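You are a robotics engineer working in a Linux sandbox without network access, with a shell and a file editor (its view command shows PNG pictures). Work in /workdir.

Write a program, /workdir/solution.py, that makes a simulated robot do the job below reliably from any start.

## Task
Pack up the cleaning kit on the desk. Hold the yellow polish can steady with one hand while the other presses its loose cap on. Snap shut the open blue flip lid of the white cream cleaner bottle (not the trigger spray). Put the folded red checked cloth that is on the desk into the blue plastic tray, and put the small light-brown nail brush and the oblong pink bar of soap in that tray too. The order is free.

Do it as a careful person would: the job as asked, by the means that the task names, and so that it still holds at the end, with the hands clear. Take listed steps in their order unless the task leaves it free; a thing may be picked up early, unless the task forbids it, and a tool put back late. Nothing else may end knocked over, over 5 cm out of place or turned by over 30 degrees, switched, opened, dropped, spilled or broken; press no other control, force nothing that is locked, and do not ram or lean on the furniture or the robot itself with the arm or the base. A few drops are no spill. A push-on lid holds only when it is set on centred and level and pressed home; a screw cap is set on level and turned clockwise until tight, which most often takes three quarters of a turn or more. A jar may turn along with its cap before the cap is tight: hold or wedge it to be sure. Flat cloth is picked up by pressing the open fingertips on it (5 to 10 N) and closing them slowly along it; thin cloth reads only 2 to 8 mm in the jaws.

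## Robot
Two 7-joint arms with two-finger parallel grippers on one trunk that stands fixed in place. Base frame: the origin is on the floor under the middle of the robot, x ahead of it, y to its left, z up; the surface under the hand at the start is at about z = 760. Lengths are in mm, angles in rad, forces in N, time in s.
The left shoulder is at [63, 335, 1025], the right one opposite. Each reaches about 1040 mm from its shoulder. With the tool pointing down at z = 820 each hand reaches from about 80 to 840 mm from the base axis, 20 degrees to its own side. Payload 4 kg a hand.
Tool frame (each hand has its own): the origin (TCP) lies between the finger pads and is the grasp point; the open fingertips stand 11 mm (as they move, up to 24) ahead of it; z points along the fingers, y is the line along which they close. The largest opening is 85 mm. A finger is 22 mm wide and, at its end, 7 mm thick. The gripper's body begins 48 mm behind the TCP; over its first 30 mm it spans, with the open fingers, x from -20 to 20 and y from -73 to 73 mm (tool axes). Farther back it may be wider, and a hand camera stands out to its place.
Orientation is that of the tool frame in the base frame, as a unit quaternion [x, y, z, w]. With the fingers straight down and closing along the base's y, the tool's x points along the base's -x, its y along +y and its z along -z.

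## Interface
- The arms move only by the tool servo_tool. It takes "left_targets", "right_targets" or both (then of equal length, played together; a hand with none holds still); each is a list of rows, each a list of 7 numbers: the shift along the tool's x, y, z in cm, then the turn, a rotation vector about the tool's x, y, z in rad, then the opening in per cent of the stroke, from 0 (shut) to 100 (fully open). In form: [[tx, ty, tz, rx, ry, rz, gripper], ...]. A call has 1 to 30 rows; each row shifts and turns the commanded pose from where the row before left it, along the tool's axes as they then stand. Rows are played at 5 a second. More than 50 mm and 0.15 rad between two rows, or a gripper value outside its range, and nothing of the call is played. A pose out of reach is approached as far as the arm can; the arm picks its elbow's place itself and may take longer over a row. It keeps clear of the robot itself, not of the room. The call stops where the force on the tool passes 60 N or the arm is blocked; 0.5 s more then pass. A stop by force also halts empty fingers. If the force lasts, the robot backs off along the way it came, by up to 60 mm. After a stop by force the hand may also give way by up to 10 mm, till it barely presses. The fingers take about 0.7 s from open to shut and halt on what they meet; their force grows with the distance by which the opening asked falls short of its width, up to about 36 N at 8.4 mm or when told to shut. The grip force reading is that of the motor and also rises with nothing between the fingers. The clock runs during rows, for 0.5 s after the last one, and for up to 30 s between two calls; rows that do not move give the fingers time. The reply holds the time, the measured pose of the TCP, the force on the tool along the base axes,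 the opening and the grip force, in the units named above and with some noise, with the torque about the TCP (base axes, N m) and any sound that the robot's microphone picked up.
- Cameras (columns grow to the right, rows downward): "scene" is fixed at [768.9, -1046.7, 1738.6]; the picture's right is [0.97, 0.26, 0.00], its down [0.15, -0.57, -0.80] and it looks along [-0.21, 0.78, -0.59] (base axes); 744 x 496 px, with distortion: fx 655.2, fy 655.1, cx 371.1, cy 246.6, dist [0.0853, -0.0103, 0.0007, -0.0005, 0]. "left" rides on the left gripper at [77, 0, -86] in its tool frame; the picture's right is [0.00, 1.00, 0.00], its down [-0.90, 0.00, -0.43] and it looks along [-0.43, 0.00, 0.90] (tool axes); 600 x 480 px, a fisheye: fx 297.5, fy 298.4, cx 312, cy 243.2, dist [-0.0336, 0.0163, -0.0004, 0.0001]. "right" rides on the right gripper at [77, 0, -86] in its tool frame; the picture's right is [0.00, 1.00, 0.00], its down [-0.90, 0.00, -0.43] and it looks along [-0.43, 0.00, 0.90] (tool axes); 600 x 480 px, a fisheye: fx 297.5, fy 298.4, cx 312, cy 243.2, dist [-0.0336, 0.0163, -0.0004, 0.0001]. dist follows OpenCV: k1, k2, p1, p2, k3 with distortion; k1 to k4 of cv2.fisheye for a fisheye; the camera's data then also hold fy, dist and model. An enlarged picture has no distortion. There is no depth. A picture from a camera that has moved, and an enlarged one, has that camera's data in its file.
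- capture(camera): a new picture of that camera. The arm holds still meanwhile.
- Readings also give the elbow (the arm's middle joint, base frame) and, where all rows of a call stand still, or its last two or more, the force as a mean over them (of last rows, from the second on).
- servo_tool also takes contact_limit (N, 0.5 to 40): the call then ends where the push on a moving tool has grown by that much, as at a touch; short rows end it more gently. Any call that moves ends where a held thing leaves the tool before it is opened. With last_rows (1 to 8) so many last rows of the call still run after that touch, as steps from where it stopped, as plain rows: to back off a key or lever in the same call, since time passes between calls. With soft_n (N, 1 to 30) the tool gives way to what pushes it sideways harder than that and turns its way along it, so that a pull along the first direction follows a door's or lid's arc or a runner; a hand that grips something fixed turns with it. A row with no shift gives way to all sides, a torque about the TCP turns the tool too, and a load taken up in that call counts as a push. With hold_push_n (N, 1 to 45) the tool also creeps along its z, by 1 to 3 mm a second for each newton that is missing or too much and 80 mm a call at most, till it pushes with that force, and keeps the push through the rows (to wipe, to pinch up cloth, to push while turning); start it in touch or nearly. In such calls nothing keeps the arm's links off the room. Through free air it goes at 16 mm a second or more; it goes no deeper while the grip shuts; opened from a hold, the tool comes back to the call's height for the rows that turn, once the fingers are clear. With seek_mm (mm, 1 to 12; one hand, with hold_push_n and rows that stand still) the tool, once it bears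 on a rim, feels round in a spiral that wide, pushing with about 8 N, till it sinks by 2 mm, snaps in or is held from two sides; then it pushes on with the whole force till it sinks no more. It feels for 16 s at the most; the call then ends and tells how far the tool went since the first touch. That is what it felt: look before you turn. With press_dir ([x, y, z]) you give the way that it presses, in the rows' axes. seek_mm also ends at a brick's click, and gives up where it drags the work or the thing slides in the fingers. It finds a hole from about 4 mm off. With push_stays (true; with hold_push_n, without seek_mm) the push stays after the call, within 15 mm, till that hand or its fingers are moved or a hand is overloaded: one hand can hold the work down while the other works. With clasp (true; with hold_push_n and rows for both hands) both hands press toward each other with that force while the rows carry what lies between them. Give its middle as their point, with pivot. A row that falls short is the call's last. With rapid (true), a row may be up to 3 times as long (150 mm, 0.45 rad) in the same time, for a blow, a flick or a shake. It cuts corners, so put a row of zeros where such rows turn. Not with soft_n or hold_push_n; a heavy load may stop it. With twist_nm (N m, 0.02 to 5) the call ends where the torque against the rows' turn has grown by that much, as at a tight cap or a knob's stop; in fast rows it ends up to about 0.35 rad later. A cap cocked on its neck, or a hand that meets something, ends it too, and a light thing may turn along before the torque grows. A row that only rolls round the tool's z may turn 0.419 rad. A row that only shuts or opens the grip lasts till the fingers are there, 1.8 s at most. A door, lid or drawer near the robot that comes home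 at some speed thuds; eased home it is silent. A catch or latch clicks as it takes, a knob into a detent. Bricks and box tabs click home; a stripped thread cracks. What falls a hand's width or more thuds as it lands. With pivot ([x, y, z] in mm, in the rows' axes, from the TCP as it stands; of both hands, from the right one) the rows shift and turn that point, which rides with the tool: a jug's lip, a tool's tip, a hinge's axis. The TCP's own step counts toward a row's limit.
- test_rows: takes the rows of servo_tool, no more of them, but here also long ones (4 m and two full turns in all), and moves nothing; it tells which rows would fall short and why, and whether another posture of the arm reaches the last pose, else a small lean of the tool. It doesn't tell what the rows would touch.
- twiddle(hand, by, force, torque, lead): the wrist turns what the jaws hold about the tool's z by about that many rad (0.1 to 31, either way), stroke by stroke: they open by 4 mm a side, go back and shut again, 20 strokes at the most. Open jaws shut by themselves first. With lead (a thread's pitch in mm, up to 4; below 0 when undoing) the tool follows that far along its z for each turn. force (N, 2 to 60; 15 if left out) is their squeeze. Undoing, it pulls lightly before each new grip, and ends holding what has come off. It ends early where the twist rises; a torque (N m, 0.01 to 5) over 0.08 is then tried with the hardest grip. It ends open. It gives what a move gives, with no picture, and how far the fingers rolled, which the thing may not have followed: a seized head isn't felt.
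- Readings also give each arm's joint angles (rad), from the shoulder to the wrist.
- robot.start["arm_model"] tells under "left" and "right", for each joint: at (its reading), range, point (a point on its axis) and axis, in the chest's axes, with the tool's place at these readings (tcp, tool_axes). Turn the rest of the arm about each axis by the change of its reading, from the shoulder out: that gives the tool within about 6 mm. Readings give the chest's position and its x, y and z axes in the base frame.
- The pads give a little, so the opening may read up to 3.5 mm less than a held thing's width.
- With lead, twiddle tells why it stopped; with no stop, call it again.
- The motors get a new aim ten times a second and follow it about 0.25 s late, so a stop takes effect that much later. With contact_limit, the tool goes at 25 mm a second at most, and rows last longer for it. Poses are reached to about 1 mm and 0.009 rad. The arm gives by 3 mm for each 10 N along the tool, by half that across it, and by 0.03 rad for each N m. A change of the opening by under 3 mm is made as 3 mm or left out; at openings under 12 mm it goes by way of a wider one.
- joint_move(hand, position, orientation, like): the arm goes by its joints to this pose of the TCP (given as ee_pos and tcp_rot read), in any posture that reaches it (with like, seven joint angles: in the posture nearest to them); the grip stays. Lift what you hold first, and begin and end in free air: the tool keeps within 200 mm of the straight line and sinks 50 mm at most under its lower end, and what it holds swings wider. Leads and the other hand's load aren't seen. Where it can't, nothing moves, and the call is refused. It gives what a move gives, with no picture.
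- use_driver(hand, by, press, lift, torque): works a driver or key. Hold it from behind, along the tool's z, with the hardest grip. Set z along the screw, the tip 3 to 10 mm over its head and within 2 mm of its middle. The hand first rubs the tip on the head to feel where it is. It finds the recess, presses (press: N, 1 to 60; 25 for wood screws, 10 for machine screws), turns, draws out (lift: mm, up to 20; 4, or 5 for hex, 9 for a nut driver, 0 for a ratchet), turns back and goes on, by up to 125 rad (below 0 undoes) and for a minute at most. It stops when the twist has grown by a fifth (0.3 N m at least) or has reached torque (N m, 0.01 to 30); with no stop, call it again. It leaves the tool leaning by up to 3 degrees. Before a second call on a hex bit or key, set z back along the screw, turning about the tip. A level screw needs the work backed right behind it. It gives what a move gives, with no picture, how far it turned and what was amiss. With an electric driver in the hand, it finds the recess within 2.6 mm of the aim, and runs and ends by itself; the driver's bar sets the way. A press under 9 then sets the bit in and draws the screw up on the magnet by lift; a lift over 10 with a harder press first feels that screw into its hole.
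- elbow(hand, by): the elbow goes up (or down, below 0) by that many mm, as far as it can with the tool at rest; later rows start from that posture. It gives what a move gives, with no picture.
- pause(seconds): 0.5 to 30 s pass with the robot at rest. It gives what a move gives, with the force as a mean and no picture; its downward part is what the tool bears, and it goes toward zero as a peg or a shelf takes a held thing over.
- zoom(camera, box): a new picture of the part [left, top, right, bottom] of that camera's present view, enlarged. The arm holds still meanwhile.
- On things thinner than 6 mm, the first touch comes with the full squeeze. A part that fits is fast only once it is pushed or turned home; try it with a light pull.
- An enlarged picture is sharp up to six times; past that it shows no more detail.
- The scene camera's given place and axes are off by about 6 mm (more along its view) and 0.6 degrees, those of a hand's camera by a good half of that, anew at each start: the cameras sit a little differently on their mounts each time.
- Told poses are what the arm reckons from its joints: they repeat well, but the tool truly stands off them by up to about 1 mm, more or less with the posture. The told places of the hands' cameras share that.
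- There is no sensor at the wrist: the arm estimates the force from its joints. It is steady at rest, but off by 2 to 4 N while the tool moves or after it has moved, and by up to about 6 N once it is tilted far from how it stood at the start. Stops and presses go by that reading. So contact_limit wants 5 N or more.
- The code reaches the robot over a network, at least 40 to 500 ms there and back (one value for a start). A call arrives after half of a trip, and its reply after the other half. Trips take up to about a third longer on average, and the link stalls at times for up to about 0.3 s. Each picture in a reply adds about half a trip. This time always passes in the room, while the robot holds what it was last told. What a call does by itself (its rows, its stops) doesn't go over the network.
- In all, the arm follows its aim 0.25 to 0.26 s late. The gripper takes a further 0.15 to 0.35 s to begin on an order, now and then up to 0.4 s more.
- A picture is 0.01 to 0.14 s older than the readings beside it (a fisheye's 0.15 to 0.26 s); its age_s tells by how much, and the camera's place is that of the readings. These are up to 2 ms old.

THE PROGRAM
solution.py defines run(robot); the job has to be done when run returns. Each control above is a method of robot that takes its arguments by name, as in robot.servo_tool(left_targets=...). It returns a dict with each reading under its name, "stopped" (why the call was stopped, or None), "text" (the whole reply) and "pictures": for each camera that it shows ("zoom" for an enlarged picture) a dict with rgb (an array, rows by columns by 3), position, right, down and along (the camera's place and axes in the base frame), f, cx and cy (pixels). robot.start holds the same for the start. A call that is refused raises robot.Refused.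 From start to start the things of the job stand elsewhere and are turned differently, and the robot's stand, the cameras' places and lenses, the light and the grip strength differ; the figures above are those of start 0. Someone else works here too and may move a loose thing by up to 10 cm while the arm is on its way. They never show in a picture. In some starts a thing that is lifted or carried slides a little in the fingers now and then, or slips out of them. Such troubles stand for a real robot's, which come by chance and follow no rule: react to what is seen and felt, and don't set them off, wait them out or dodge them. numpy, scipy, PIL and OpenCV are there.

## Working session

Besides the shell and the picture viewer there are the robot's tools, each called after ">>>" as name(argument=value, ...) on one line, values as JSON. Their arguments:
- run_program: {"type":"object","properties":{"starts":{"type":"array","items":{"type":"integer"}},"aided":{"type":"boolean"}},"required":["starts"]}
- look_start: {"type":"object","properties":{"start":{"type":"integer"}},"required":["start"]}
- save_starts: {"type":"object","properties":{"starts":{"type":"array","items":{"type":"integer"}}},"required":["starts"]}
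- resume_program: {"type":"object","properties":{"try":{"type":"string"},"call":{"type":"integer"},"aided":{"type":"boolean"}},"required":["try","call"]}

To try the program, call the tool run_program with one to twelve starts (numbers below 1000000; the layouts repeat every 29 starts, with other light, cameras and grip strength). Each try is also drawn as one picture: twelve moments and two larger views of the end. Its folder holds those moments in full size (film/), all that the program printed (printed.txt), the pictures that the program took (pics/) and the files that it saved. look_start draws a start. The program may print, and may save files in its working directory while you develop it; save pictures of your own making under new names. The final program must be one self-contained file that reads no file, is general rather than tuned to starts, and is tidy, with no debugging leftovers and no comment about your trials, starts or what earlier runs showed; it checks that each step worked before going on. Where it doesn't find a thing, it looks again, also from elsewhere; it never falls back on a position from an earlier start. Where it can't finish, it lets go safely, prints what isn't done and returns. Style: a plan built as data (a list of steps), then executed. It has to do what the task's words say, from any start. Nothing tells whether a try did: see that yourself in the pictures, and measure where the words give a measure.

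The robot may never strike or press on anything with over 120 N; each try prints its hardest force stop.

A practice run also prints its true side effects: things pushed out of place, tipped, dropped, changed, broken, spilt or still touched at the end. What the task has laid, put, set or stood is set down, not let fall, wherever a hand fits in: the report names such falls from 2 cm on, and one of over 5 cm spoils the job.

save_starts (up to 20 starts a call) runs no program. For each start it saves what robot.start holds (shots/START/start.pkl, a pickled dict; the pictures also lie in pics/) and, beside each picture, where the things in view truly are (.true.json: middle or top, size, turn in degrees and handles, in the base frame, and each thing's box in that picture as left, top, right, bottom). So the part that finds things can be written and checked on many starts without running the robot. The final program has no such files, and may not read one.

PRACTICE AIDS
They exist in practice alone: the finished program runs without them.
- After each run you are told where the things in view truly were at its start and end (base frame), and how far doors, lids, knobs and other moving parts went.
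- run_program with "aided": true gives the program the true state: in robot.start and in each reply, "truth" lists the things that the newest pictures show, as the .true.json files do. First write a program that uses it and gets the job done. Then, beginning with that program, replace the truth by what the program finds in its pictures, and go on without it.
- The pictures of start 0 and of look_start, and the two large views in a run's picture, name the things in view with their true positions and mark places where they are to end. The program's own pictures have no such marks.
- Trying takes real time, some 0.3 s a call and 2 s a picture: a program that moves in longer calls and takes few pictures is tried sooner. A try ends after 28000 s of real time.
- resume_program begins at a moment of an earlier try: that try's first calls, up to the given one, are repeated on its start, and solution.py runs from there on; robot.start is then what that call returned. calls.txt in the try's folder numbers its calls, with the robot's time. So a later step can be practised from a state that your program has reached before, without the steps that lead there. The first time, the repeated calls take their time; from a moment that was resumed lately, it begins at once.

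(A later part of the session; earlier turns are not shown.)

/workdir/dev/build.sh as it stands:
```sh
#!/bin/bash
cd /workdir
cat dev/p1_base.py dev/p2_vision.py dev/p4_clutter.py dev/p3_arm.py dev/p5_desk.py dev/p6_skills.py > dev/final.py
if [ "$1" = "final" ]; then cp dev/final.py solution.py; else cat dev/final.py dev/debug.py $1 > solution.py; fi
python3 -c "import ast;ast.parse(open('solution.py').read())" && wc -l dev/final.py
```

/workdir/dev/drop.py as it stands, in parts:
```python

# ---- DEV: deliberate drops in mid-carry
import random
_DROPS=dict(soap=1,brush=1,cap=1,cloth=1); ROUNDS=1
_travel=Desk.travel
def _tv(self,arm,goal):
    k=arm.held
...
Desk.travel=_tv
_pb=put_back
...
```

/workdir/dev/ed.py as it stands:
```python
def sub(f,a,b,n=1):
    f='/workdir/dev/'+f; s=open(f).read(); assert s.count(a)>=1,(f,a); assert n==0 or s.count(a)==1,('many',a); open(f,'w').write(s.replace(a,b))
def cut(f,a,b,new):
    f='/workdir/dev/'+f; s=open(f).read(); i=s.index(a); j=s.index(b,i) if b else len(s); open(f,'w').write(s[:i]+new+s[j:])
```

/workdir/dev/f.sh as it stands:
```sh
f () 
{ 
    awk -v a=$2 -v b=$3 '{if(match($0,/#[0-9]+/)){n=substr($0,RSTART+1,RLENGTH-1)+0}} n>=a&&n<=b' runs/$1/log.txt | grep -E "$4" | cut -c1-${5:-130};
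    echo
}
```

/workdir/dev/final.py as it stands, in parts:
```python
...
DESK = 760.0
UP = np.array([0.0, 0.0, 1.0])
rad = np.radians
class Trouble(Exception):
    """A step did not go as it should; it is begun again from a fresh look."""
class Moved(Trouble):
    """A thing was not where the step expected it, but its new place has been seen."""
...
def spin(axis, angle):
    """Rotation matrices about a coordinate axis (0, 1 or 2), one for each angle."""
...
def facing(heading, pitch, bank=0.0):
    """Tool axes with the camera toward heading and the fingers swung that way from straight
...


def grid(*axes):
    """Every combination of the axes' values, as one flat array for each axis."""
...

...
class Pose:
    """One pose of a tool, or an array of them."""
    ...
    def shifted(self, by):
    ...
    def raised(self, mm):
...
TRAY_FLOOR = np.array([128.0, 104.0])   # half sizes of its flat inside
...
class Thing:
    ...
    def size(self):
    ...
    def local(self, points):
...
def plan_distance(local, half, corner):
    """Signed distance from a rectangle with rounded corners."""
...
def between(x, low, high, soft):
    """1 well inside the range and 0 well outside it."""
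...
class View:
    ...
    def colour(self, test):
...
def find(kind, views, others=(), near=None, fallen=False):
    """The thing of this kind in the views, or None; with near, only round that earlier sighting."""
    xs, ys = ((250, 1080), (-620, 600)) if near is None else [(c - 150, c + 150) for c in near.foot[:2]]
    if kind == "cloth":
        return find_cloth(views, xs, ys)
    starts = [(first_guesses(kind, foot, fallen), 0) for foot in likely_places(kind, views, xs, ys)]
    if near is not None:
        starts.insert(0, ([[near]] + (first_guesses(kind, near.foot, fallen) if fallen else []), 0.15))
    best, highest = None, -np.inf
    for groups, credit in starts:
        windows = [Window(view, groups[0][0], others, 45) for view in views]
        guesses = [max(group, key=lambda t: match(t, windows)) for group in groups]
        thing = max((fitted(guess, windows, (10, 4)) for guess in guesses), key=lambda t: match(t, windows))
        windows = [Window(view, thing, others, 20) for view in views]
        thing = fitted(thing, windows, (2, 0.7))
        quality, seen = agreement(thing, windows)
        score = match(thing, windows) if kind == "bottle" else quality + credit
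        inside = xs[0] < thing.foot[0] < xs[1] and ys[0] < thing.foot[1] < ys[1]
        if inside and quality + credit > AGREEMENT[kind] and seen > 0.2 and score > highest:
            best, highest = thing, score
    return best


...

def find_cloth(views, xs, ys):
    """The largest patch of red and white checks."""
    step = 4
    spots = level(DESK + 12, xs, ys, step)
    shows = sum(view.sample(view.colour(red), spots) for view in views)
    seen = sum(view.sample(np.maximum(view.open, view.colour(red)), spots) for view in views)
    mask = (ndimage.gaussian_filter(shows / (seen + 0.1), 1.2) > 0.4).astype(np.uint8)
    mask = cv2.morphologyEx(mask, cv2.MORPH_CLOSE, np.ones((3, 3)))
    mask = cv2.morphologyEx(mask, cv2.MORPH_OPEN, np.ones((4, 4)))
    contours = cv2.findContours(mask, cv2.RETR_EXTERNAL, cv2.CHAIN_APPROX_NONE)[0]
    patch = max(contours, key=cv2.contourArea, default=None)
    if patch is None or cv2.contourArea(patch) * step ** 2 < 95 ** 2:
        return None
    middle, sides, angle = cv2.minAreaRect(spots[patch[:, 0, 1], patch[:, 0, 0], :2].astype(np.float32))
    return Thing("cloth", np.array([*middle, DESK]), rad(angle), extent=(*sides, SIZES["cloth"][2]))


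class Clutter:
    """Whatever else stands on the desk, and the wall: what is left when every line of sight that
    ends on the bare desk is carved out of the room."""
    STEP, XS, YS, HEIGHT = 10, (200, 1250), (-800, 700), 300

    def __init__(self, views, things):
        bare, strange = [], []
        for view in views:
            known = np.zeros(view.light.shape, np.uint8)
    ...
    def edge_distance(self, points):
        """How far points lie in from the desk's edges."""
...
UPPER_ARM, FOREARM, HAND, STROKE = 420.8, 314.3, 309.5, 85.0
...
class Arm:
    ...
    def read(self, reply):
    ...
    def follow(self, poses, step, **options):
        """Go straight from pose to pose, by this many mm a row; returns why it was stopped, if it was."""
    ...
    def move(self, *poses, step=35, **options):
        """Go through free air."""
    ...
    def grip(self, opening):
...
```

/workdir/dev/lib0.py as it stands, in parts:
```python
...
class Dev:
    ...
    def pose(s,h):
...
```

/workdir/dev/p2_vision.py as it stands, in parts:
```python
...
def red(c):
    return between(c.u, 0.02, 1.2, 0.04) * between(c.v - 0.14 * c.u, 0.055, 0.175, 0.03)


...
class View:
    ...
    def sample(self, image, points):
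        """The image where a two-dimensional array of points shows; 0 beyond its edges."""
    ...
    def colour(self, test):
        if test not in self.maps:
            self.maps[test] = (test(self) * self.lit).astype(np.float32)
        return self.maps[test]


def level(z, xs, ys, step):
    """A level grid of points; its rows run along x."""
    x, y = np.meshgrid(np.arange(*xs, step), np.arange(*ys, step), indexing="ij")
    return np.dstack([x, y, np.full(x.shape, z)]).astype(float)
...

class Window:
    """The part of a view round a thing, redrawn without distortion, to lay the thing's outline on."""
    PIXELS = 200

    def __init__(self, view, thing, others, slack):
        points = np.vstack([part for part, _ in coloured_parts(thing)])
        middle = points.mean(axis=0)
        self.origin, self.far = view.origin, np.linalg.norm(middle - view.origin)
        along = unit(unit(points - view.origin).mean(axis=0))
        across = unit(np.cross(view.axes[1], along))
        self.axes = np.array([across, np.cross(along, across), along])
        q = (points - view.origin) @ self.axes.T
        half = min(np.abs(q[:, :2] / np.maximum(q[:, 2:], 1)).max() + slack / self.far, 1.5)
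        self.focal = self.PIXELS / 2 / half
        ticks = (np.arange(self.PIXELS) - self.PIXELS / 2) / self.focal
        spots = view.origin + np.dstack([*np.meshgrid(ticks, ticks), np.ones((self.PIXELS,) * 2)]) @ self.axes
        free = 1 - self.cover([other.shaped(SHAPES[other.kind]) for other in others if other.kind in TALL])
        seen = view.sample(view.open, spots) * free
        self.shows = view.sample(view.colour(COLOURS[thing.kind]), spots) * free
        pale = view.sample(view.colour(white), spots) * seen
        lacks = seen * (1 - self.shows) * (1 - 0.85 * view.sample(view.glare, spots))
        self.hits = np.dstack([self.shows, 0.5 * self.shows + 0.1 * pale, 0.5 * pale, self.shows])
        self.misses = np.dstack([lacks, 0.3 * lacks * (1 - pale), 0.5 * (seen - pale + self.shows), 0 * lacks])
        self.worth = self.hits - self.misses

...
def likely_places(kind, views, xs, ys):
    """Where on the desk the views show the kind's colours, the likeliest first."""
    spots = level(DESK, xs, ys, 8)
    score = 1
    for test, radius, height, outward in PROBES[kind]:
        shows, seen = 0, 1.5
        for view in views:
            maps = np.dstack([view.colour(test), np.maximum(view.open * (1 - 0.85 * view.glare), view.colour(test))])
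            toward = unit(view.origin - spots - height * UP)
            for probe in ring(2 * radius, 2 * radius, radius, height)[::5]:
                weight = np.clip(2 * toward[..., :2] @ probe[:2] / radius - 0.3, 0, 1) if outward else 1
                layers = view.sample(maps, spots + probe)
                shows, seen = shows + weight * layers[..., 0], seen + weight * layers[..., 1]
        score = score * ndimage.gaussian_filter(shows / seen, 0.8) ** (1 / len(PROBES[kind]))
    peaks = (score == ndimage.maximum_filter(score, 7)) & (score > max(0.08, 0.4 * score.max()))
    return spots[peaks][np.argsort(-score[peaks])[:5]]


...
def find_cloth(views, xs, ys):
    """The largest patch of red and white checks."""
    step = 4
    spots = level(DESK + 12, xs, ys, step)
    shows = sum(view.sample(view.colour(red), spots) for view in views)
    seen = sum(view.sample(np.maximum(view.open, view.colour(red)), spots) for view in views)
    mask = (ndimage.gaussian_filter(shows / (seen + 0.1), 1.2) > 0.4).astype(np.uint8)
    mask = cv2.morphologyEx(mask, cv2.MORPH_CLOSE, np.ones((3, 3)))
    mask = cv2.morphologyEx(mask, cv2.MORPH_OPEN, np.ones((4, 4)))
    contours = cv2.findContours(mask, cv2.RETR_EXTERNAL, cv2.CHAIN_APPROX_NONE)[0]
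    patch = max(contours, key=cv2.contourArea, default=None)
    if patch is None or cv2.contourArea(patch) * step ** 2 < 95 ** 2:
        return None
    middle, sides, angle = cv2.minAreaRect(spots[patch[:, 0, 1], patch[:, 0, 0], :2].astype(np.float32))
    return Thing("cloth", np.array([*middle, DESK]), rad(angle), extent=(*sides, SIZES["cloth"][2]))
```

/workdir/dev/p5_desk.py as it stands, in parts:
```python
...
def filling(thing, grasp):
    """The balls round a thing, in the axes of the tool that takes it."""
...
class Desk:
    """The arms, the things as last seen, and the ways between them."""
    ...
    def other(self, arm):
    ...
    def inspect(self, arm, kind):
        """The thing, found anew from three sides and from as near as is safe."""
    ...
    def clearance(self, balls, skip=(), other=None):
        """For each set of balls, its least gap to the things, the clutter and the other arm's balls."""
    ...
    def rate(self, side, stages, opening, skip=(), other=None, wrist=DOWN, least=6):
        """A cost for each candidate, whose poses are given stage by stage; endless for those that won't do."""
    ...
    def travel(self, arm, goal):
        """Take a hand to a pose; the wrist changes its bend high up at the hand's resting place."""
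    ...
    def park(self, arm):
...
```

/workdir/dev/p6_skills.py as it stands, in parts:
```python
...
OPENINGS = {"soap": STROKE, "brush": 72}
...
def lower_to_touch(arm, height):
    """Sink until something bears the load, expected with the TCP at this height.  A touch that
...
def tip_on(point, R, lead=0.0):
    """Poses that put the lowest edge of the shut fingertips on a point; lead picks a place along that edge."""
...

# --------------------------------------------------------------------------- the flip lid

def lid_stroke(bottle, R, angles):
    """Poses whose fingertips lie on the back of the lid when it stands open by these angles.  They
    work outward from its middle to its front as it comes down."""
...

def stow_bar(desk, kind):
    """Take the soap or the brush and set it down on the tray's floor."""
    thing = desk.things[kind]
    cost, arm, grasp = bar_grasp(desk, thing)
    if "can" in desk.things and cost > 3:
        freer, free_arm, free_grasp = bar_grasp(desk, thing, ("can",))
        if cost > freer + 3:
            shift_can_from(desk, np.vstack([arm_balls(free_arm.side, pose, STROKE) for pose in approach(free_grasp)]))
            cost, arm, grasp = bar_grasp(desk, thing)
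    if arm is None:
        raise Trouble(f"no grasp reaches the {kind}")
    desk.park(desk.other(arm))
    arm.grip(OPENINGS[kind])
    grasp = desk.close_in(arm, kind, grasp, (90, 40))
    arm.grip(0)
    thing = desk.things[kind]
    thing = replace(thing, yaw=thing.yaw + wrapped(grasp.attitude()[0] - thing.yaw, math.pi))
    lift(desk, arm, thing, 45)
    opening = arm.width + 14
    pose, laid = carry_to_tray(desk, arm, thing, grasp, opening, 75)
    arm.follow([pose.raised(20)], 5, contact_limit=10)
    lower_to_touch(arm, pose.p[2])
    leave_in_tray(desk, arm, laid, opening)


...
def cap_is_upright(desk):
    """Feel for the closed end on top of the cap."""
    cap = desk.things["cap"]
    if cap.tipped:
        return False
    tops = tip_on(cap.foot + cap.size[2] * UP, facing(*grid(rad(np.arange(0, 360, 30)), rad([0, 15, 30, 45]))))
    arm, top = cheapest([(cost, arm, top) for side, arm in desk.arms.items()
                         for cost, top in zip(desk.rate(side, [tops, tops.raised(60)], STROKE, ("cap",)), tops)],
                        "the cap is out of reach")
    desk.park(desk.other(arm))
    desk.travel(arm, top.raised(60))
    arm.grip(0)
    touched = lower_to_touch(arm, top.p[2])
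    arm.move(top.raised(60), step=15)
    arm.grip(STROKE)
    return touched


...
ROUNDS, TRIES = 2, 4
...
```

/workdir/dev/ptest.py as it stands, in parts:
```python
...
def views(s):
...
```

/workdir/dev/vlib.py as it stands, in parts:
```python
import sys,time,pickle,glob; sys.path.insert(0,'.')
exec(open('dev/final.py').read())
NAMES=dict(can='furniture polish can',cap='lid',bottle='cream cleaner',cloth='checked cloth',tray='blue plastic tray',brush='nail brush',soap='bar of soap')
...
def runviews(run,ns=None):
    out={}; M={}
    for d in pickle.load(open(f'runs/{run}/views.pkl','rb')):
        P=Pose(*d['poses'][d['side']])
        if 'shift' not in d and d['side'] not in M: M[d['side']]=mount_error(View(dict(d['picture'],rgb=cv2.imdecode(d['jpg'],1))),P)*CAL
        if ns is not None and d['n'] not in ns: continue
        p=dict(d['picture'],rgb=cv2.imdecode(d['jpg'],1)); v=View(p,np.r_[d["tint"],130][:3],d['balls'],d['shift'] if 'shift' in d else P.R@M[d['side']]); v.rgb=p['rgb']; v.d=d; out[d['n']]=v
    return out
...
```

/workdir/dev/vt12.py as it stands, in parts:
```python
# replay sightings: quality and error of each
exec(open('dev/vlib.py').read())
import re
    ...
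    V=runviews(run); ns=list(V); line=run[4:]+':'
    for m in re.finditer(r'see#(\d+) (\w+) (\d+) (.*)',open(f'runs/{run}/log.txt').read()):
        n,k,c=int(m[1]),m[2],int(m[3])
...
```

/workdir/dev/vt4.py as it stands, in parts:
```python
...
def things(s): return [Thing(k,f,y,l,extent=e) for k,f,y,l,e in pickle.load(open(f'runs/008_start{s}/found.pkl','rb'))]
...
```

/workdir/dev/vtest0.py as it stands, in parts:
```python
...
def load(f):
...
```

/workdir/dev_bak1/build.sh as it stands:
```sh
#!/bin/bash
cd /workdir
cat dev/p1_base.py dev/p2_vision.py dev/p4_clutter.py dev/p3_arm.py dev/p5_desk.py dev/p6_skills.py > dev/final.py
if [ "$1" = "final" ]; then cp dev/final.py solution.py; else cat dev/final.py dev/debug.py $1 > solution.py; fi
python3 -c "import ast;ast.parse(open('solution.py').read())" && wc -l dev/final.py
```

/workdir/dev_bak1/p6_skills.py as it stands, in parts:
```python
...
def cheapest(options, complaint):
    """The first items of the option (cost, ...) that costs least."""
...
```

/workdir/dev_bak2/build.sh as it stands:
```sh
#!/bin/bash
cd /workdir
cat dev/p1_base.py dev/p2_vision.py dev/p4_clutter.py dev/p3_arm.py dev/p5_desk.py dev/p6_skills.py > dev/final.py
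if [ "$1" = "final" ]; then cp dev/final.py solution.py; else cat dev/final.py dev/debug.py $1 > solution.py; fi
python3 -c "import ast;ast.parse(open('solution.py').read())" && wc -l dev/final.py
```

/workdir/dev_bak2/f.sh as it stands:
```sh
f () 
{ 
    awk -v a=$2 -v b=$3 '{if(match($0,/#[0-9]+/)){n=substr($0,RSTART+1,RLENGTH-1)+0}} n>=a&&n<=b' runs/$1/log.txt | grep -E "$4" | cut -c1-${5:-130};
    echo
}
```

View /workdir/view/a.png

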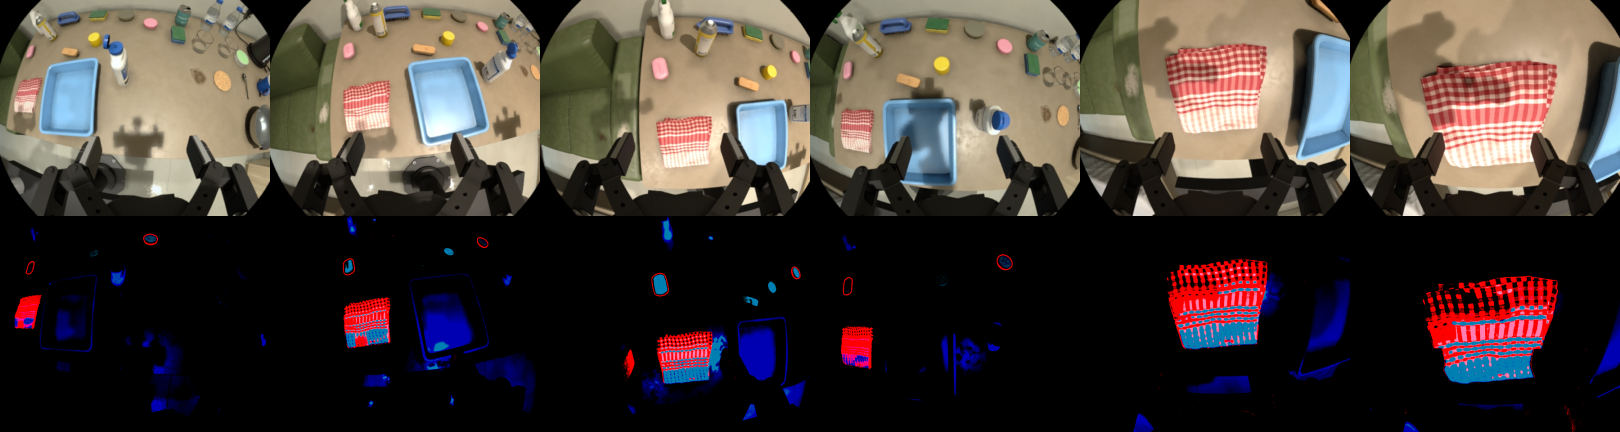

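```bash
cd /workdir && dev/build.sh && cat > dev/vt13.py <<'EOF'
exec(open('dev/vlib.py').read())
import re
src=open('dev/final.py').read(); fc=src[src.index('def find_cloth'):src.index('class Clutter')]
def variant(i):
    g=dict(globals()); s=fc
    if i>=1: s=s.replace('np.maximum(view.open, view.colour(red))','np.maximum(view.open * (1 - 0.85 * view.glare), view.colour(red))')
    if i==2: g['red']=lambda c: between(c.u, 0.02-0.07*c.clipped, 1.6, 0.04) * between(c.v - 0.14 * c.u, 0.055, 0.175, 0.03)
    if i==3: g['red']=lambda c: between(c.u, 0.02-0.07*c.clipped, 1.6, 0.04) * between(c.v - 0.14 * c.u, 0.055-0.12*np.maximum(c.u-.3,0), 0.175+0.05*c.clipped, 0.03)
    exec(s,g); return g['find_cloth']
F=[variant(i) for i in range(4)]; E={}
for run in sys.argv[1:]:
    ns=[d['n'] for d in pickle.load(open(f'runs/{run}/views.pkl','rb'))]
    for m in list(re.finditer(r'see#(\d+) cloth (\d+) (.*)',open(f'runs/{run}/log.txt').read()))[:4]:
        n,c=int(m[1]),int(m[2]); i=ns.index(n); vs=list(runviews(run,ns[i-c+1:i+1]).values()); tr=np.array(vs[-1].d['truth'][NAMES['cloth']]['centre'])
        ts=[f(vs,*([(250,1080),(-620,600)] if c==4 else [(x-150,x+150) for x in tr[:2]])) for f in F]
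        E.setdefault(c,[]).append([[np.linalg.norm(t.foot[:2]-tr[:2]),np.sqrt(t.size[0]*t.size[1])] if t else [99,0] for t in ts])
for c,e in E.items():
    e=np.array(e); print(c,len(e),'err mean',e[...,0].mean(0).round(1),'max',e[...,0].max(0).round(),'side min',e[...,1].min(0).round(),'max',e[...,1].max(0).round())
EOF
python3 dev/vt13.py $(cd runs; ls -d 013_* 016_*)
```

```text
1594 dev/final.py
4 17 err mean [7.7 7.2 7.2 8.1] max [10. 10. 10. 10.] side min [183. 183. 183. 186.] max [192. 192. 192. 195.]
1 45 err mean [10.7  9.5  8.1  8.7] max [34. 32. 27. 23.] side min [147. 148. 157. 157.] max [194. 194. 194. 196.]
2 6 err mean [11.1 10.5 10.6 11.9] max [14. 16. 17. 18.] side min [136. 146. 148. 150.] max [164. 168. 169. 170.]
```

```bash
cd /workdir && cat > /tmp/e3.py <<'EOF'
exec(open('/workdir/dev/ed.py').read())
sub('p2_vision.py','return between(c.u, 0.02, 1.2, 0.04) * between','return between(c.u, 0.02 - 0.07 * c.clipped, 1.6, 0.04) * between')
sub('p2_vision.py','np.maximum(view.open, view.colour(red)), spots)','view.telling(red), spots)')
sub('p2_vision.py','np.maximum(view.open * (1 - 0.85 * view.glare), view.colour(test))])','view.telling(test)])')
sub('p2_vision.py','''        return self.maps[test]
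''','''        return self.maps[test]

    def telling(self, test):
        """How far each pixel can tell whether this colour is there."""
        return np.maximum(self.open * (1 - 0.85 * self.glare), self.colour(test))
''')
sub('p2_vision.py','''        seen = view.sample(view.open, spots) * free
''','''        for other in others:
            if other.kind == "tray" and thing.size[2] < other.size[2]:
                free *= past_walls(other, thing, view.origin, spots)
        seen = view.sample(view.open, spots) * free
''')
sub('p2_vision.py','''class Window:''','''def past_walls(tray, thing, eye, spots):
    """Which lines of sight come down on the same side of the tray's walls as a low thing lies."""
    length, width, height = tray.size
    rim = eye + (spots - eye) * (DESK + height - eye[2]) / np.minimum((spots - eye)[..., 2:], -0.01)
    through = plan_distance(tray.local(rim), (length / 2, width / 2), tray.corner) < 0
    return through == (plan_distance(tray.local(thing.foot), TRAY_FLOOR, 12) < 10)


class Window:''')
sub('p6_skills.py','''def stow_bar(desk, kind):''','''def drag_clear(desk, kind):
    """Press on top of a thing that no grasp reaches and slide it out to where it has more room."""
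    thing = desk.things[kind]
    far, way = grid([30, 55, 80, 110], rad(np.arange(0, 360, 15)))
    shifts = far[:, None] * spin(2, way)[..., 0]
    balls = filling(thing, Pose(np.zeros(3), np.eye(3))) + [0, 0, 8, 0]
    gaps = desk.clearance(balls + np.linspace(0, np.column_stack([shifts, 0 * far]), 8)[:, :, None], (kind,))
    clear = (gaps.min(axis=0) > min(gaps[0, 0] - 1, 5)) & (desk.clutter.edge_distance(thing.foot + shifts) > 70)
    price = np.where(clear, np.maximum(70 - gaps[-1], 0) / 5 + far / 50 + np.maximum(thing.foot[0] + shifts[:, 0] - 800, 0) / 15, np.inf)
    shift, = cheapest(zip(price, shifts), f"no grasp reaches the {kind}")
    arm, top = fingertips_on(desk, thing, shift)
    if lower_to_touch(arm, top.p[2]):
        arm.follow([arm.pose.shifted(shift)], 6, hold_push_n=7, press_dir=(-UP @ top.R).tolist())
    arm.move(arm.pose.raised(60), step=15)
    arm.grip(STROKE)
    desk.things[kind] = replace(thing, foot=thing.foot + shift)
    desk.inspect(arm, kind)


def stow_bar(desk, kind):''')
sub('p6_skills.py','''        raise Trouble(f"no grasp reaches the {kind}")
    desk.park(desk.other(arm))
    arm.grip(OPENINGS''','''        drag_clear(desk, kind)
        raise Moved(f"the {kind} had to be drawn out first")
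    desk.park(desk.other(arm))
    arm.grip(OPENINGS''')
cut('p6_skills.py','''    tops = tip_on(cap.foot''','''    touched = lower_to_touch(arm, top.p[2])''','''    arm, top = fingertips_on(desk, cap)
''')
sub('p6_skills.py','''

# --------------------------------------------------------------------------- the flip lid
''','''

def fingertips_on(desk, thing, shift=0.0):
    """Bring shut fingertips over a thing's top, so that they can shift with it; returns the arm and its pose at the touch."""
    pitch, heading = grid(rad([0, 15, 30, 45]), rad(np.arange(0, 360, 15)))
    tops = tip_on(thing.foot + thing.size[2] * UP, facing(heading, pitch))
    options = []
    for side, arm in desk.arms.items():
        cost = desk.rate(side, [tops.raised(60), tops, tops.shifted(shift)], 0, (thing.kind,), least=2)
        options += zip(cost + desk.rate(side, [tops.raised(60)], STROKE) + pitch, itertools.repeat(arm), tops)
    arm, top = cheapest(options, f"the {thing.kind} is out of reach")
    desk.park(desk.other(arm))
    desk.travel(arm, top.raised(60))
    arm.grip(0)
    return arm, top


# --------------------------------------------------------------------------- the flip lid
''')
EOF
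python3 /tmp/e3.py && dev/build.sh && python3 dev/vt11.py 015_start36:93:soap 015_start36:112:soap 015_start36:123:soap 015_start40:125:brush 015_start36:212:cap; python3 dev/vt12.py soap,brush,cap $(cd runs; ls -d 016_start3[124]); grep -n -E "^ *(8[0-9]|9[0-4])[ :.]" runs/015_start36/calls.txt | cut -c1-100
```

```text
1638 dev/final.py
015_start36:93:soap tilt0 yaw-28.0 -> tip0 yaw151 err[ 3. -2.] q0.78 1s {0: [5980, 5999], 1: [4021, 4011]}
015_start36:112:soap tilt0 yaw-28.0 -> tip0 yaw151 err[ 2. -3.] q0.80 1s {0: [6322, 6332], 1: [4289, 4293]}
015_start36:123:soap tilt0 yaw-28.0 -> tip0 yaw-32 err[ 2. -2.] q0.78 1s {0: [5871, 5894], 1: [3930, 3936]}
015_start40:125:brush tilt0 yaw153.0 -> tip0 yaw-27 err[ 0. -1.] q0.78 0s {0: [9749, 9718], 1: [4353, 1421, 4362, 4367], 2: [-3862, -2825]}
015_start36:212:cap tilt180 yaw-22.0 -> tip0 yaw0 err[ 0. -1.] q0.73 0s {0: [7071], 1: [6599, 6765]}
start31: ca4:3.0/.88(.90) so4:2.0/.76(.83) br4:1.9/.80(.80) so1:1.0/.92(.92) so1:1.0/.92(.92) so2:2.0/.78(.80) br1:0.5/.76(.76) br1:0.4/.80(.80) br2:1.0/.75(.75) ca1:0.4/.92(.92) ca1:1.0/.92(.92)
start32: ca4:3.3/.89(.89) so4:2.5/.90(.90) br4:2.3/.89(.89) so1:2.0/.91(.92) so1:0.4/.91(.91) so2:1.0/.78(.73) br1:1.0/.86(.86) br1:1.0/.85(.85) br2:2.4/.70(.74) ca1:0.4/.87(.87) ca1:1.7/.85(.85)
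start34: ca4:1.0/.88(.87) so4:1.0/.85(.84) br4:0.3/.90(.90) so1:0.4/.90(.90) so1:1.0/.91(.91) so2:2.5/.76(-) ca4:1.4/.88(.87) so4:2.0/.77(.71) br4:1.0/.89(.88) br1:0.4/.79(.79) br1:0.5/.78(.78) br2:0.4/.85(.83) ca1:1.0/.91(.91) ca1:1.0/.91(.91)
80:80 200.3 s servo_tool
81:81 202.4 s servo_tool
82:82 204.2 s servo_tool
83:83 208.3 s servo_tool
84:84 211.2 s servo_tool
85:85 211.3 s capture
86:86 214.5 s servo_tool
87:87 217.1 s joint_move
88:88 217.2 s capture
89:89 219.9 s servo_tool
90:90 220.0 s capture
91:91 223.6 s servo_tool
92:92 226.8 s joint_move
93:93 226.9 s capture
94:94 233.2 s servo_tool
```

```bash
cd /workdir && cat > dev/only.py <<'EOF'

# ---- DEV: a part of the plan, with things already handled
def _only(steps,handled):
    global PLAN,ROUNDS
    PLAN=[PLAN[i] for i in steps]; ROUNDS=1
    init=Desk.__init__
    def _i(self,robot): init(self,robot); self.handled=set(handled)
    Desk.__init__=_i
EOF
(cat dev/only.py; echo '_only([0,3],["soap","cloth"])') > /tmp/o.py; dev/build.sh /tmp/o.py
```

```text
1638 dev/final.py
```

>>> resume_program(try="015_start36", call=83, aided=true)

```text
start 36: the program ran to its end; ended at 327 s after 59 calls; force stops 0; side effects: none; picture: runs/017_start36/film.png
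truly, at the start (base frame, mm): furniture polish can middle [780.0, 29.0, 857.0], turned 167.0 degrees; cream cleaner flip lid middle [620.0, -280.0, 987.0], turned to 80.0 degrees (shut 0.0, open 150.0); checked cloth middle [518.0, 227.0, 765.0], its own corners [[615.0, 131.0, 761.0], [603.0, 131.0, 768.0], [618.0, 173.0, 766.0], [614.0, 148.0, 764.0]], 25% lying open; blue plastic tray middle [442.0, -87.0, 790.0], turned 177.0 degrees; nail brush middle [775.0, 178.0, 777.0], turned -149.0 degrees; bar of soap middle [836.0, 302.0, 775.0], turned 58.0 degrees
truly, at the end (base frame, mm): furniture polish can middle [780.0, 29.0, 857.0], turned 167.0 degrees; cream cleaner flip lid middle [620.0, -300.0, 970.0], turned to -0.0 degrees (shut 0.0, open 150.0); checked cloth middle [457.0, -42.0, 780.0], its own corners [[481.0, 32.0, 767.0], [531.0, 30.0, 769.0], [491.0, 31.0, 792.0], [495.0, 28.0, 792.0]], 16% lying open; blue plastic tray middle [442.0, -87.0, 790.0], turned 177.0 degrees; nail brush middle [775.0, 178.0, 777.0], turned -149.0 degrees; bar of soap middle [462.0, -170.0, 779.0], turned -93.0 degrees; cream cleaner middle [620.0, -300.0, 863.0], turned 0.0 degrees
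truly, parts that move: cream cleaner flip lid turns from 0 (shut) to 150 (open) degrees: 80 at the start, -0 to 80 on the way, -0 at the end; spray bottle trigger turns from 0 (shut) to 20 (open) degrees: -0 at the start, -0 to -0 on the way, -0 at the end; middle desk drawer slides from 0 (shut) to 380 (open) mm: 0 at the start, 0 to 0 on the way, 0 at the end; left desk drawer slides from 0 (shut) to 380 (open) mm: 0 at the start, 0 to 0 on the way, 0 at the end
#30 the soap had to be drawn out first
All done.
```

```bash
cd /workdir && source dev/f.sh;  f 017_start36 8 60 '.' 140
```

```text
   see#8 can 4 [783,28] 0  q0.74 err[3,-1] z857 tilt0
   see#8 cap 4 [803,-140] 0  q0.90 err[3,0] z786 tilt0
   see#8 bottle 4 [621,-300] -87 lid0 q0.84 err[1,0] -177d z863 tilt0
   see#8 tray 4 [443,-87] 87  q0.85 err[1,-0] -0d z790 tilt0
   see#8 cloth 4 [462,-36] 90  [144,168,30] err[5,6] z780 tiltNone
   see#8 soap 4 [567,75] 150  q0.79 err[2,-2] -2d z775 tilt0
   see#8 brush 4 [778,177] 32  q0.87 err[3,-1] 1d z777 tilt0
== carry_out put the soap in the tray cpu7
#9 t231 r 11 [540.4,-478.6,1130.4] [5,14] F[-2,-0,1] w85.3 J[-0.2,1.3,-0,1.4,0.4]   
#10 t235 l 13 [451.9,3.6,875.3] [-27,12] F[0,-0,-1] w85.3 J[0.1,1.8,0,0.6,-0.3]   
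#11 t236 l 1 [448.3,6.6,877] [-27,12] F[-1,0,0] w85.3 J[0.1,1.8,0,0.6,-0.3]   
#13 t238 l 4 [500.8,108.6,876.2] [-27,12] F[-0,-1,2] w85.3 J[0,1.8,-0,0.6,0]   
#15 t239 l 4 [554.1,210.5,877.2] [-27,12] F[-0,-0,-0] w85.3 J[-0,1.8,-0.1,0.6,0.3]   
   see#16 soap 3 [565,75] -26  q0.88 err[-0,-2] 2d z775 tilt0
#17 t244 l 11 [538.2,478.3,1132.3] [-5,14] F[-1,-0,-0] w85.3 J[0.2,1.3,-0.2,1.4,0.5]   
#18 t249 r 18 [564.5,76,875.8] [75,15] F[-1,1,-1] w85.3 J[-0.4,1.2,0.2,0.9,0.5]   
#19 t252 r 2 [563.7,77.7,875.2] [75,15] F[-1,0,-0] w0.0 J[-0.4,1.2,0.2,0.9,0.5]   
#20 t257 r 24 6 [564.4,77.9,815.5] [75,15] F[-0,0,3] w0.0 J[-0.4,1.3,0.2,0.8,0.5] STOP r22 touch  
   JUMP#20-21 bar of soap [565,77,775] [621,133,775] -28.0 -28.0 0
#21 t260 r 14 7 [620.9,135.3,815] [75,15] F[-2,-2,7] w0.0 J[-0.4,0.8,0.2,1,0.6]   
#22 t261 r 4 [619.8,135.7,868.8] [75,15] F[-0,0,-0] w0.0 J[-0.4,0.8,0.2,1.1,0.6]   
#23 t262 r 1 [621.2,135.2,874.8] [75,15] F[-2,2,-1] w0.0 J[-0.4,0.7,0.2,1.2,0.6]   
#24 t264 r 2 [621.3,135.1,875] [75,15] F[-2,2,-1] w85.3 J[-0.4,0.7,0.2,1.2,0.6]   
#25 t266 r 6 [637.5,-5.6,876.5] [40,12] F[0,2,0] w85.3 J[-0.2,1.2,0.2,0.9,0.1]   
#27 t269 r 4 [564.1,84,876.4] [40,12] F[-0,0,-1] w85.3 J[-0.2,1.2,0.2,0.9,-0.1]   
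#29 t271 r 4 [489.4,172.6,875.4] [40,12] F[-1,0,-0] w85.3 J[-0.2,1.2,0.2,1,-0.3]   
   see#30 soap 3 [621,133] 150  q0.91 err[-0,0] -2d z775 tilt0
TROUBLE the soap had to be drawn out first
== let_go left cpu12
== let_go right cpu12
== carry_out put the soap in the tray cpu12
#31 t276 r 21 [538.5,-480.7,1129.9] [5,14] F[-1,2,-0] w85.3 J[0.1,1.3,-0.2,1.4,0.5]   
#32 t281 l 15 [511.6,50.6,876.1] [-20,12] F[-1,-0,2] w85.3 J[-0,1.7,0.1,0.7,-0.3]   
#34 t284 l 4 [550.3,157.5,874.3] [-20,12] F[-1,-0,2] w85.3 J[-0.1,1.7,0.1,0.6,-0.1]   
#36 t285 l 4 [587.9,266.6,876.5] [-19,12] F[1,-2,0] w85.3 J[-0.1,1.7,0,0.7,0.2]   
   see#37 soap 3 [621,133] -28  q0.91 err[-0,-0] -0d z775 tilt0
#38 t289 l 4 [622,133.5,872.9] [-28,0] F[-1,-0,-1] w85.3 J[-0.1,1.2,0.1,1.1,0.1]   
   see#39 soap 1 [619,133] -28  q0.89 err[-2,0] -0d z775 tilt0
#40 t293 l 11 14 [619,132.6,820.5] [-28,-0] F[0,-1,1] w85.3 J[-0.1,1.2,0.1,1,0.1]   
   see#41 soap 1 [618,133] -28  q0.90 err[-3,0] -0d z775 tilt0
#42 t295 l 8 14 [618,132.7,780.4] [-28,-0] F[-1,-1,2] w85.3 J[-0.1,1.3,0.1,0.9,0.1]   
#43 t297 l 2 [618.4,132.6,781.5] [-28,-0] F[-2,-1,1] w54.0 J[-0.1,1.3,0.1,1,0.1]   
#44 t298 l 3 [618,132.6,826.5] [-28,-0] F[-0,-1,-2] w54.0 J[-0.1,1.2,0.1,1,0.1]   [soap [2,-0,6] t1]
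#45 t304 l 17 [458,-165.1,858.1] [-93,-0] F[-0,-1,-1] w54.0 J[-0.4,1,0.3,1.3,0.6]   [soap [2,-0,7] t1]
   see#47 tray 2 [441,-85] 86  q0.90 err[-1,2] -1d z790 tilt0
#48 t307 l 11 10 [459.3,-167.2,804.9] [-93,0] F[-0,-1,-1] w54.0 J[-0.3,1,0.3,1.1,0.6]   [soap [2,-1,7] t1]
#49 t310 l 11 6 [459.5,-167.6,784.6] [-93,0] F[-1,0,-2] w53.5 J[-0.3,1,0.3,1.1,0.6] STOP r10 touch  [soap [1,-1,6] t4]
#50 t311 l 2 [459.5,-167.3,785.6] [-93,0] F[-0,-0,-1] w68.9 J[-0.3,1,0.3,1.1,0.6]   [soap [3,-3,7] t0]
#51 t313 l 5 [459.4,-167.3,860.7] [-93,0] F[-1,-0,-1] w68.9 J[-0.4,1,0.3,1.3,0.6]   
#52 t314 l 2 [459.7,-166.4,860.9] [-93,0] F[-0,-2,-1] w85.3 J[-0.4,1,0.3,1.3,0.6]   
#53 t317 l 7 [322.5,-180.2,877.9] [-51,12] F[-0,-1,-0] w85.3 J[-0.1,1.5,0.2,0.8,-0.4]   
#55 t320 l 4 [411.8,-108.7,880.4] [-51,12] F[-0,-0,1] w85.3 J[-0.2,1.6,0.2,0.8,-0.1]   
#57 t322 l 4 [502.2,-35.5,879] [-51,12] F[-1,-1,-0] w85.3 J[-0.2,1.5,0.1,0.8,0.1]   
   see#58 soap 3 [461,-170] 268  q0.89 err[-1,-0] 1d z779 tilt0
== park left cpu18
#59 t327 l 17 [539.8,481.3,1128.7] [-5,14] F[-2,-2,2] w85.3 J[0.1,1.3,-0.1,1.4,0.5]   
== park right cpu18
```

```bash
cd /workdir && dev/build.sh dev/drop.py
```

```text
1638 dev/final.py
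```

>>> run_program(starts=[30,38,39,40,41,43], aided=true)

```text
start 30: the program ran to its end; ended at 896 s after 377 calls; force stops 0; side effects: cream cleaner tipped; cream cleaner was pushed out of place; picture: runs/018_start30/film.png
truly, at the start (base frame, mm): furniture polish can middle [797.0, 71.0, 857.0], turned -53.0 degrees; cream cleaner flip lid middle [620.0, -280.0, 987.0], turned to 80.0 degrees (shut 0.0, open 150.0); checked cloth middle [518.0, 227.0, 765.0], its own corners [[615.0, 131.0, 761.0], [603.0, 131.0, 768.0], [618.0, 173.0, 766.0], [614.0, 148.0, 764.0]], 25% lying open; blue plastic tray middle [577.0, -97.0, 790.0], turned -97.0 degrees; nail brush middle [783.0, 158.0, 777.0], turned -20.0 degrees; bar of soap middle [792.0, 360.0, 775.0], turned 75.0 degrees; cream cleaner middle [620.0, -300.0, 863.0], turned 0.0 degrees
truly, at the end (base frame, mm): furniture polish can middle [797.0, 70.0, 857.0], turned -53.0 degrees; cream cleaner flip lid middle [618.0, -522.0, 783.0], turned to 0.0 degrees (shut 0.0, open 150.0); checked cloth middle [519.0, -113.0, 780.0], its own corners [[565.0, -154.0, 774.0], [571.0, -204.0, 785.0], [597.0, -153.0, 770.0], [598.0, -173.0, 773.0]], 17% lying open; blue plastic tray middle [577.0, -97.0, 790.0], turned -97.0 degrees; nail brush middle [635.0, -155.0, 781.0], turned -97.0 degrees; bar of soap middle [651.0, -48.0, 779.0], turned -67.0 degrees; cream cleaner middle [620.0, -414.0, 783.0], turned -1.0 degrees
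truly, parts that move: cream cleaner flip lid turns from 0 (shut) to 150 (open) degrees: 80 at the start, -0 to 80 on the way, 0 at the end; spray bottle trigger turns from 0 (shut) to 20 (open) degrees: -0 at the start, -0 to -0 on the way, -0 at the end; left desk drawer slides from 0 (shut) to 380 (open) mm: 0 at the start, 0 to 0 on the way, 0 at the end
#39 the cloth is not in the left hand, whose jaws read 66 mm
#63 dropped cloth
#115 dropped soap
#138 the soap is not quite where it was
#177 dropped brush
#237 dropped cap
#286 the cap is not quite where it was
All done.

start 38: the program ran to its end; ended at 733 s after 304 calls; force stops 0; side effects: none; picture: runs/018_start38/film.png
truly, at the start (base frame, mm): furniture polish can middle [862.0, -50.0, 857.0], turned 83.0 degrees; cream cleaner flip lid middle [620.0, -330.0, 987.0], turned to 80.0 degrees (shut 0.0, open 150.0); checked cloth middle [518.0, 177.0, 765.0], its own corners [[615.0, 81.0, 761.0], [603.0, 81.0, 768.0], [618.0, 123.0, 766.0], [614.0, 98.0, 764.0]], 25% lying open; blue plastic tray middle [454.0, -78.0, 790.0], turned -90.0 degrees; nail brush middle [853.0, 234.0, 777.0], turned 49.0 degrees; bar of soap middle [692.0, 195.0, 775.0], turned -84.0 degrees; cream cleaner middle [620.0, -350.0, 863.0], turned 0.0 degrees
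truly, at the end (base frame, mm): furniture polish can middle [862.0, -50.0, 857.0], turned 83.0 degrees; cream cleaner flip lid middle [620.0, -350.0, 970.0], turned to -0.0 degrees (shut 0.0, open 150.0); checked cloth middle [443.0, 31.0, 804.0], its own corners [[482.0, -35.0, 765.0], [457.0, -48.0, 766.0], [446.0, -61.0, 769.0], [426.0, -65.0, 765.0]], 15% lying open; blue plastic tray middle [454.0, -78.0, 790.0], turned -90.0 degrees; nail brush middle [372.0, -108.0, 781.0], turned -45.0 degrees; bar of soap middle [523.0, -108.0, 779.0], turned -32.0 degrees; cream cleaner middle [620.0, -350.0, 863.0], turned 0.0 degrees
truly, parts that move: cream cleaner flip lid turns from 0 (shut) to 150 (open) degrees: 80 at the start, -0 to 80 on the way, -0 at the end; spray bottle trigger turns from 0 (shut) to 20 (open) degrees: -0 at the start, -0 to -0 on the way, -0 at the end; left desk drawer slides from 0 (shut) to 380 (open) mm: 0 at the start, 0 to 0 on the way, 0 at the end
#46 dropped cloth
#69 the cloth is not quite where it was
#79 the cloth is not quite where it was
#89 the cloth is not quite where it was
#98 dropped soap
#148 dropped brush
#205 dropped cap
Not done: put the cloth in the tray

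start 39: the program ran to its end; ended at 556 s after 270 calls; force stops 0; side effects: none; picture: runs/018_start39/film.png
truly, at the start (base frame, mm): furniture polish can middle [905.0, -141.0, 857.0], turned 130.0 degrees; cream cleaner flip lid middle [620.0, -330.0, 987.0], turned to 80.0 degrees (shut 0.0, open 150.0); checked cloth middle [518.0, 177.0, 765.0], its own corners [[615.0, 81.0, 761.0], [603.0, 81.0, 768.0], [618.0, 123.0, 766.0], [614.0, 98.0, 764.0]], 25% lying open; blue plastic tray middle [414.0, -204.0, 790.0], turned -178.0 degrees; nail brush middle [873.0, 264.0, 777.0], turned -96.0 degrees; bar of soap middle [720.0, 276.0, 775.0], turned -55.0 degrees
truly, at the end (base frame, mm): furniture polish can middle [784.0, -71.0, 857.0], turned 130.0 degrees; cream cleaner flip lid middle [620.0, -350.0, 970.0], turned to -0.0 degrees (shut 0.0, open 150.0); checked cloth middle [447.0, 1.0, 774.0], its own corners [[525.0, 4.0, 763.0], [506.0, -31.0, 761.0], [540.0, -51.0, 761.0], [525.0, -71.0, 761.0]], 20% lying open; blue plastic tray middle [414.0, -204.0, 790.0], turned -178.0 degrees; nail brush middle [451.0, -271.0, 782.0], turned -133.0 degrees; bar of soap middle [444.0, -138.0, 779.0], turned -58.0 degrees; cream cleaner middle [620.0, -350.0, 863.0], turned 0.0 degrees
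truly, parts that move: cream cleaner flip lid turns from 0 (shut) to 150 (open) degrees: 80 at the start, -0 to 80 on the way, -0 at the end; spray bottle trigger turns from 0 (shut) to 20 (open) degrees: -0 at the start, -0 to -0 on the way, -0 at the end
#46 dropped cloth
#71 the cloth is not quite where it was
#81 the cloth is not quite where it was
#91 the cloth is not quite where it was
#100 dropped soap
#150 dropped brush
#211 dropped cap
#233 no grasp reaches the fallen cap
#251 no grasp reaches the fallen cap
#269 no grasp reaches the fallen cap
Not done: put the cloth in the tray; press the cap on the can

start 40: the program ran to its end; ended at 597 s after 272 calls; force stops 0; side effects: none; picture: runs/018_start40/film.png
truly, at the start (base frame, mm): furniture polish can middle [748.0, 25.0, 857.0], turned -160.0 degrees; cream cleaner flip lid middle [570.0, -280.0, 987.0], turned to 80.0 degrees (shut 0.0, open 150.0); checked cloth middle [468.0, 227.0, 765.0], its own corners [[565.0, 131.0, 761.0], [553.0, 131.0, 768.0], [568.0, 173.0, 766.0], [564.0, 148.0, 764.0]], 25% lying open; blue plastic tray middle [480.0, -96.0, 790.0], turned 72.0 degrees; nail brush middle [640.0, 302.0, 777.0], turned -178.0 degrees; bar of soap middle [825.0, 146.0, 775.0], turned 98.0 degrees; cream cleaner middle [570.0, -300.0, 863.0], turned 0.0 degrees
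truly, at the end (base frame, mm): furniture polish can middle [748.0, 25.0, 857.0], turned -160.0 degrees; cream cleaner flip lid middle [570.0, -300.0, 970.0], turned to -0.0 degrees (shut 0.0, open 150.0); checked cloth middle [420.0, -105.0, 781.0], its own corners [[475.0, -185.0, 765.0], [457.0, -184.0, 778.0], [479.0, -140.0, 780.0], [467.0, -166.0, 777.0]], 14% lying open; blue plastic tray middle [480.0, -96.0, 790.0], turned 72.0 degrees; nail brush middle [505.0, -43.0, 781.0], turned 116.0 degrees; bar of soap middle [555.0, -126.0, 779.0], turned 132.0 degrees; cream cleaner middle [570.0, -300.0, 863.0], turned 0.0 degrees; spray bottle trigger middle [894.0, 294.0, 985.0], turned to -0.0 degrees (shut 0.0, open 20.0); tumbler middle [770.0, -630.0, 806.0], turned 0.0 degrees
truly, parts that move: cream cleaner flip lid turns from 0 (shut) to 150 (open) degrees: 80 at the start, -0 to 80 on the way, -0 at the end; spray bottle trigger turns from 0 (shut) to 20 (open) degrees: -0 at the start, -0 to -0 on the way, -0 at the end
#45 dropped cloth
#99 dropped soap
#152 dropped brush
#211 dropped cap
#233 the cap is out of reach
#251 the cap is out of reach
#269 the cap is out of reach
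Not done: press the cap on the can

start 41: the program ran to its end; ended at 887 s after 374 calls; force stops 0; side effects: none; picture: runs/018_start41/film.png
truly, at the start (base frame, mm): furniture polish can middle [710.0, 241.0, 857.0], turned 176.0 degrees; cream cleaner flip lid middle [570.0, -230.0, 987.0], turned to 80.0 degrees (shut 0.0, open 150.0); checked cloth middle [468.0, 277.0, 765.0], its own corners [[565.0, 181.0, 761.0], [553.0, 181.0, 768.0], [568.0, 223.0, 766.0], [564.0, 198.0, 764.0]], 25% lying open; blue plastic tray middle [431.0, -13.0, 790.0], turned -63.0 degrees; nail brush middle [804.0, 339.0, 777.0], turned -65.0 degrees; bar of soap middle [736.0, 140.0, 775.0], turned -6.0 degrees; cream cleaner middle [570.0, -250.0, 863.0], turned 0.0 degrees
truly, at the end (base frame, mm): furniture polish can middle [709.0, 242.0, 857.0], turned 176.0 degrees; cream cleaner flip lid middle [570.0, -250.0, 970.0], turned to -0.0 degrees (shut 0.0, open 150.0); checked cloth middle [462.0, -46.0, 787.0], its own corners [[483.0, 3.0, 769.0], [504.0, -64.0, 765.0], [533.0, -79.0, 770.0], [512.0, -85.0, 765.0]], 14% lying open; blue plastic tray middle [423.0, -18.0, 790.0], turned -64.0 degrees; nail brush middle [471.0, 61.0, 781.0], turned 177.0 degrees; bar of soap middle [350.0, -5.0, 779.0], turned -20.0 degrees; lid middle [709.0, 242.0, 950.0], turned -103.0 degrees; cream cleaner middle [570.0, -250.0, 863.0], turned 0.0 degrees; spray bottle trigger middle [894.0, 344.0, 985.0], turned to -0.0 degrees (shut 0.0, open 20.0); tumbler middle [770.0, -580.0, 806.0], turned 0.0 degrees; coaster middle [610.0, -690.0, 763.0], turned 0.0 degrees
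truly, parts that move: cream cleaner flip lid turns from 0 (shut) to 150 (open) degrees: 80 at the start, 0 to 80 on the way, -0 at the end; spray bottle trigger turns from 0 (shut) to 20 (open) degrees: -0 at the start, -0 to -0 on the way, -0 at the end
#42 dropped cloth
#70 the cloth is not in the left hand, whose jaws read 71 mm
#121 dropped soap
#168 the left hand was stopped: r3 the held thing left the tool
#197 dropped brush
#257 dropped cap
All done.

start 43: the program ran to its end; ended at 856 s after 380 calls; force stops 0; side effects: seam brush was dropped, not set down; nail brush was let fall 9 cm into its place; picture: runs/018_start43/film.png
truly, at the start (base frame, mm): furniture polish can middle [885.0, -116.0, 857.0], turned -36.0 degrees; cream cleaner flip lid middle [620.0, -280.0, 987.0], turned to 80.0 degrees (shut 0.0, open 150.0); checked cloth middle [518.0, 227.0, 765.0], its own corners [[615.0, 131.0, 761.0], [603.0, 131.0, 768.0], [618.0, 173.0, 766.0], [614.0, 148.0, 764.0]], 25% lying open; blue plastic tray middle [422.0, -68.0, 790.0], turned -2.0 degrees; nail brush middle [621.0, 58.0, 777.0], turned 56.0 degrees; bar of soap middle [820.0, 337.0, 775.0], turned 115.0 degrees; cream cleaner middle [620.0, -300.0, 863.0], turned 0.0 degrees
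truly, at the end (base frame, mm): furniture polish can middle [886.0, -119.0, 857.0], turned -36.0 degrees; cream cleaner flip lid middle [620.0, -300.0, 970.0], turned to -0.0 degrees (shut 0.0, open 150.0); checked cloth middle [446.0, -17.0, 782.0], its own corners [[462.0, 35.0, 765.0], [522.0, 46.0, 773.0], [452.0, 62.0, 791.0], [444.0, 58.0, 765.0]], 16% lying open; blue plastic tray middle [422.0, -68.0, 790.0], turned -2.0 degrees; nail brush middle [646.0, 104.0, 777.0], turned -120.0 degrees; bar of soap middle [460.0, -145.0, 779.0], turned 118.0 degrees; cream cleaner middle [620.0, -300.0, 863.0], turned 0.0 degrees
truly, parts that move: cream cleaner flip lid turns from 0 (shut) to 150 (open) degrees: 80 at the start, -0 to 80 on the way, -0 at the end; spray bottle trigger turns from 0 (shut) to 20 (open) degrees: -0 at the start, -0 to -0 on the way, -0 at the end
#44 dropped cloth
#72 the cloth is not in the left hand, whose jaws read 71 mm
#122 dropped soap
#171 dropped brush
#192 the brush is nowhere to be seen
#212 the brush is nowhere to be seen
#232 the brush is nowhere to be seen
#252 dropped cap
Not done: put the nail brush in the tray
```

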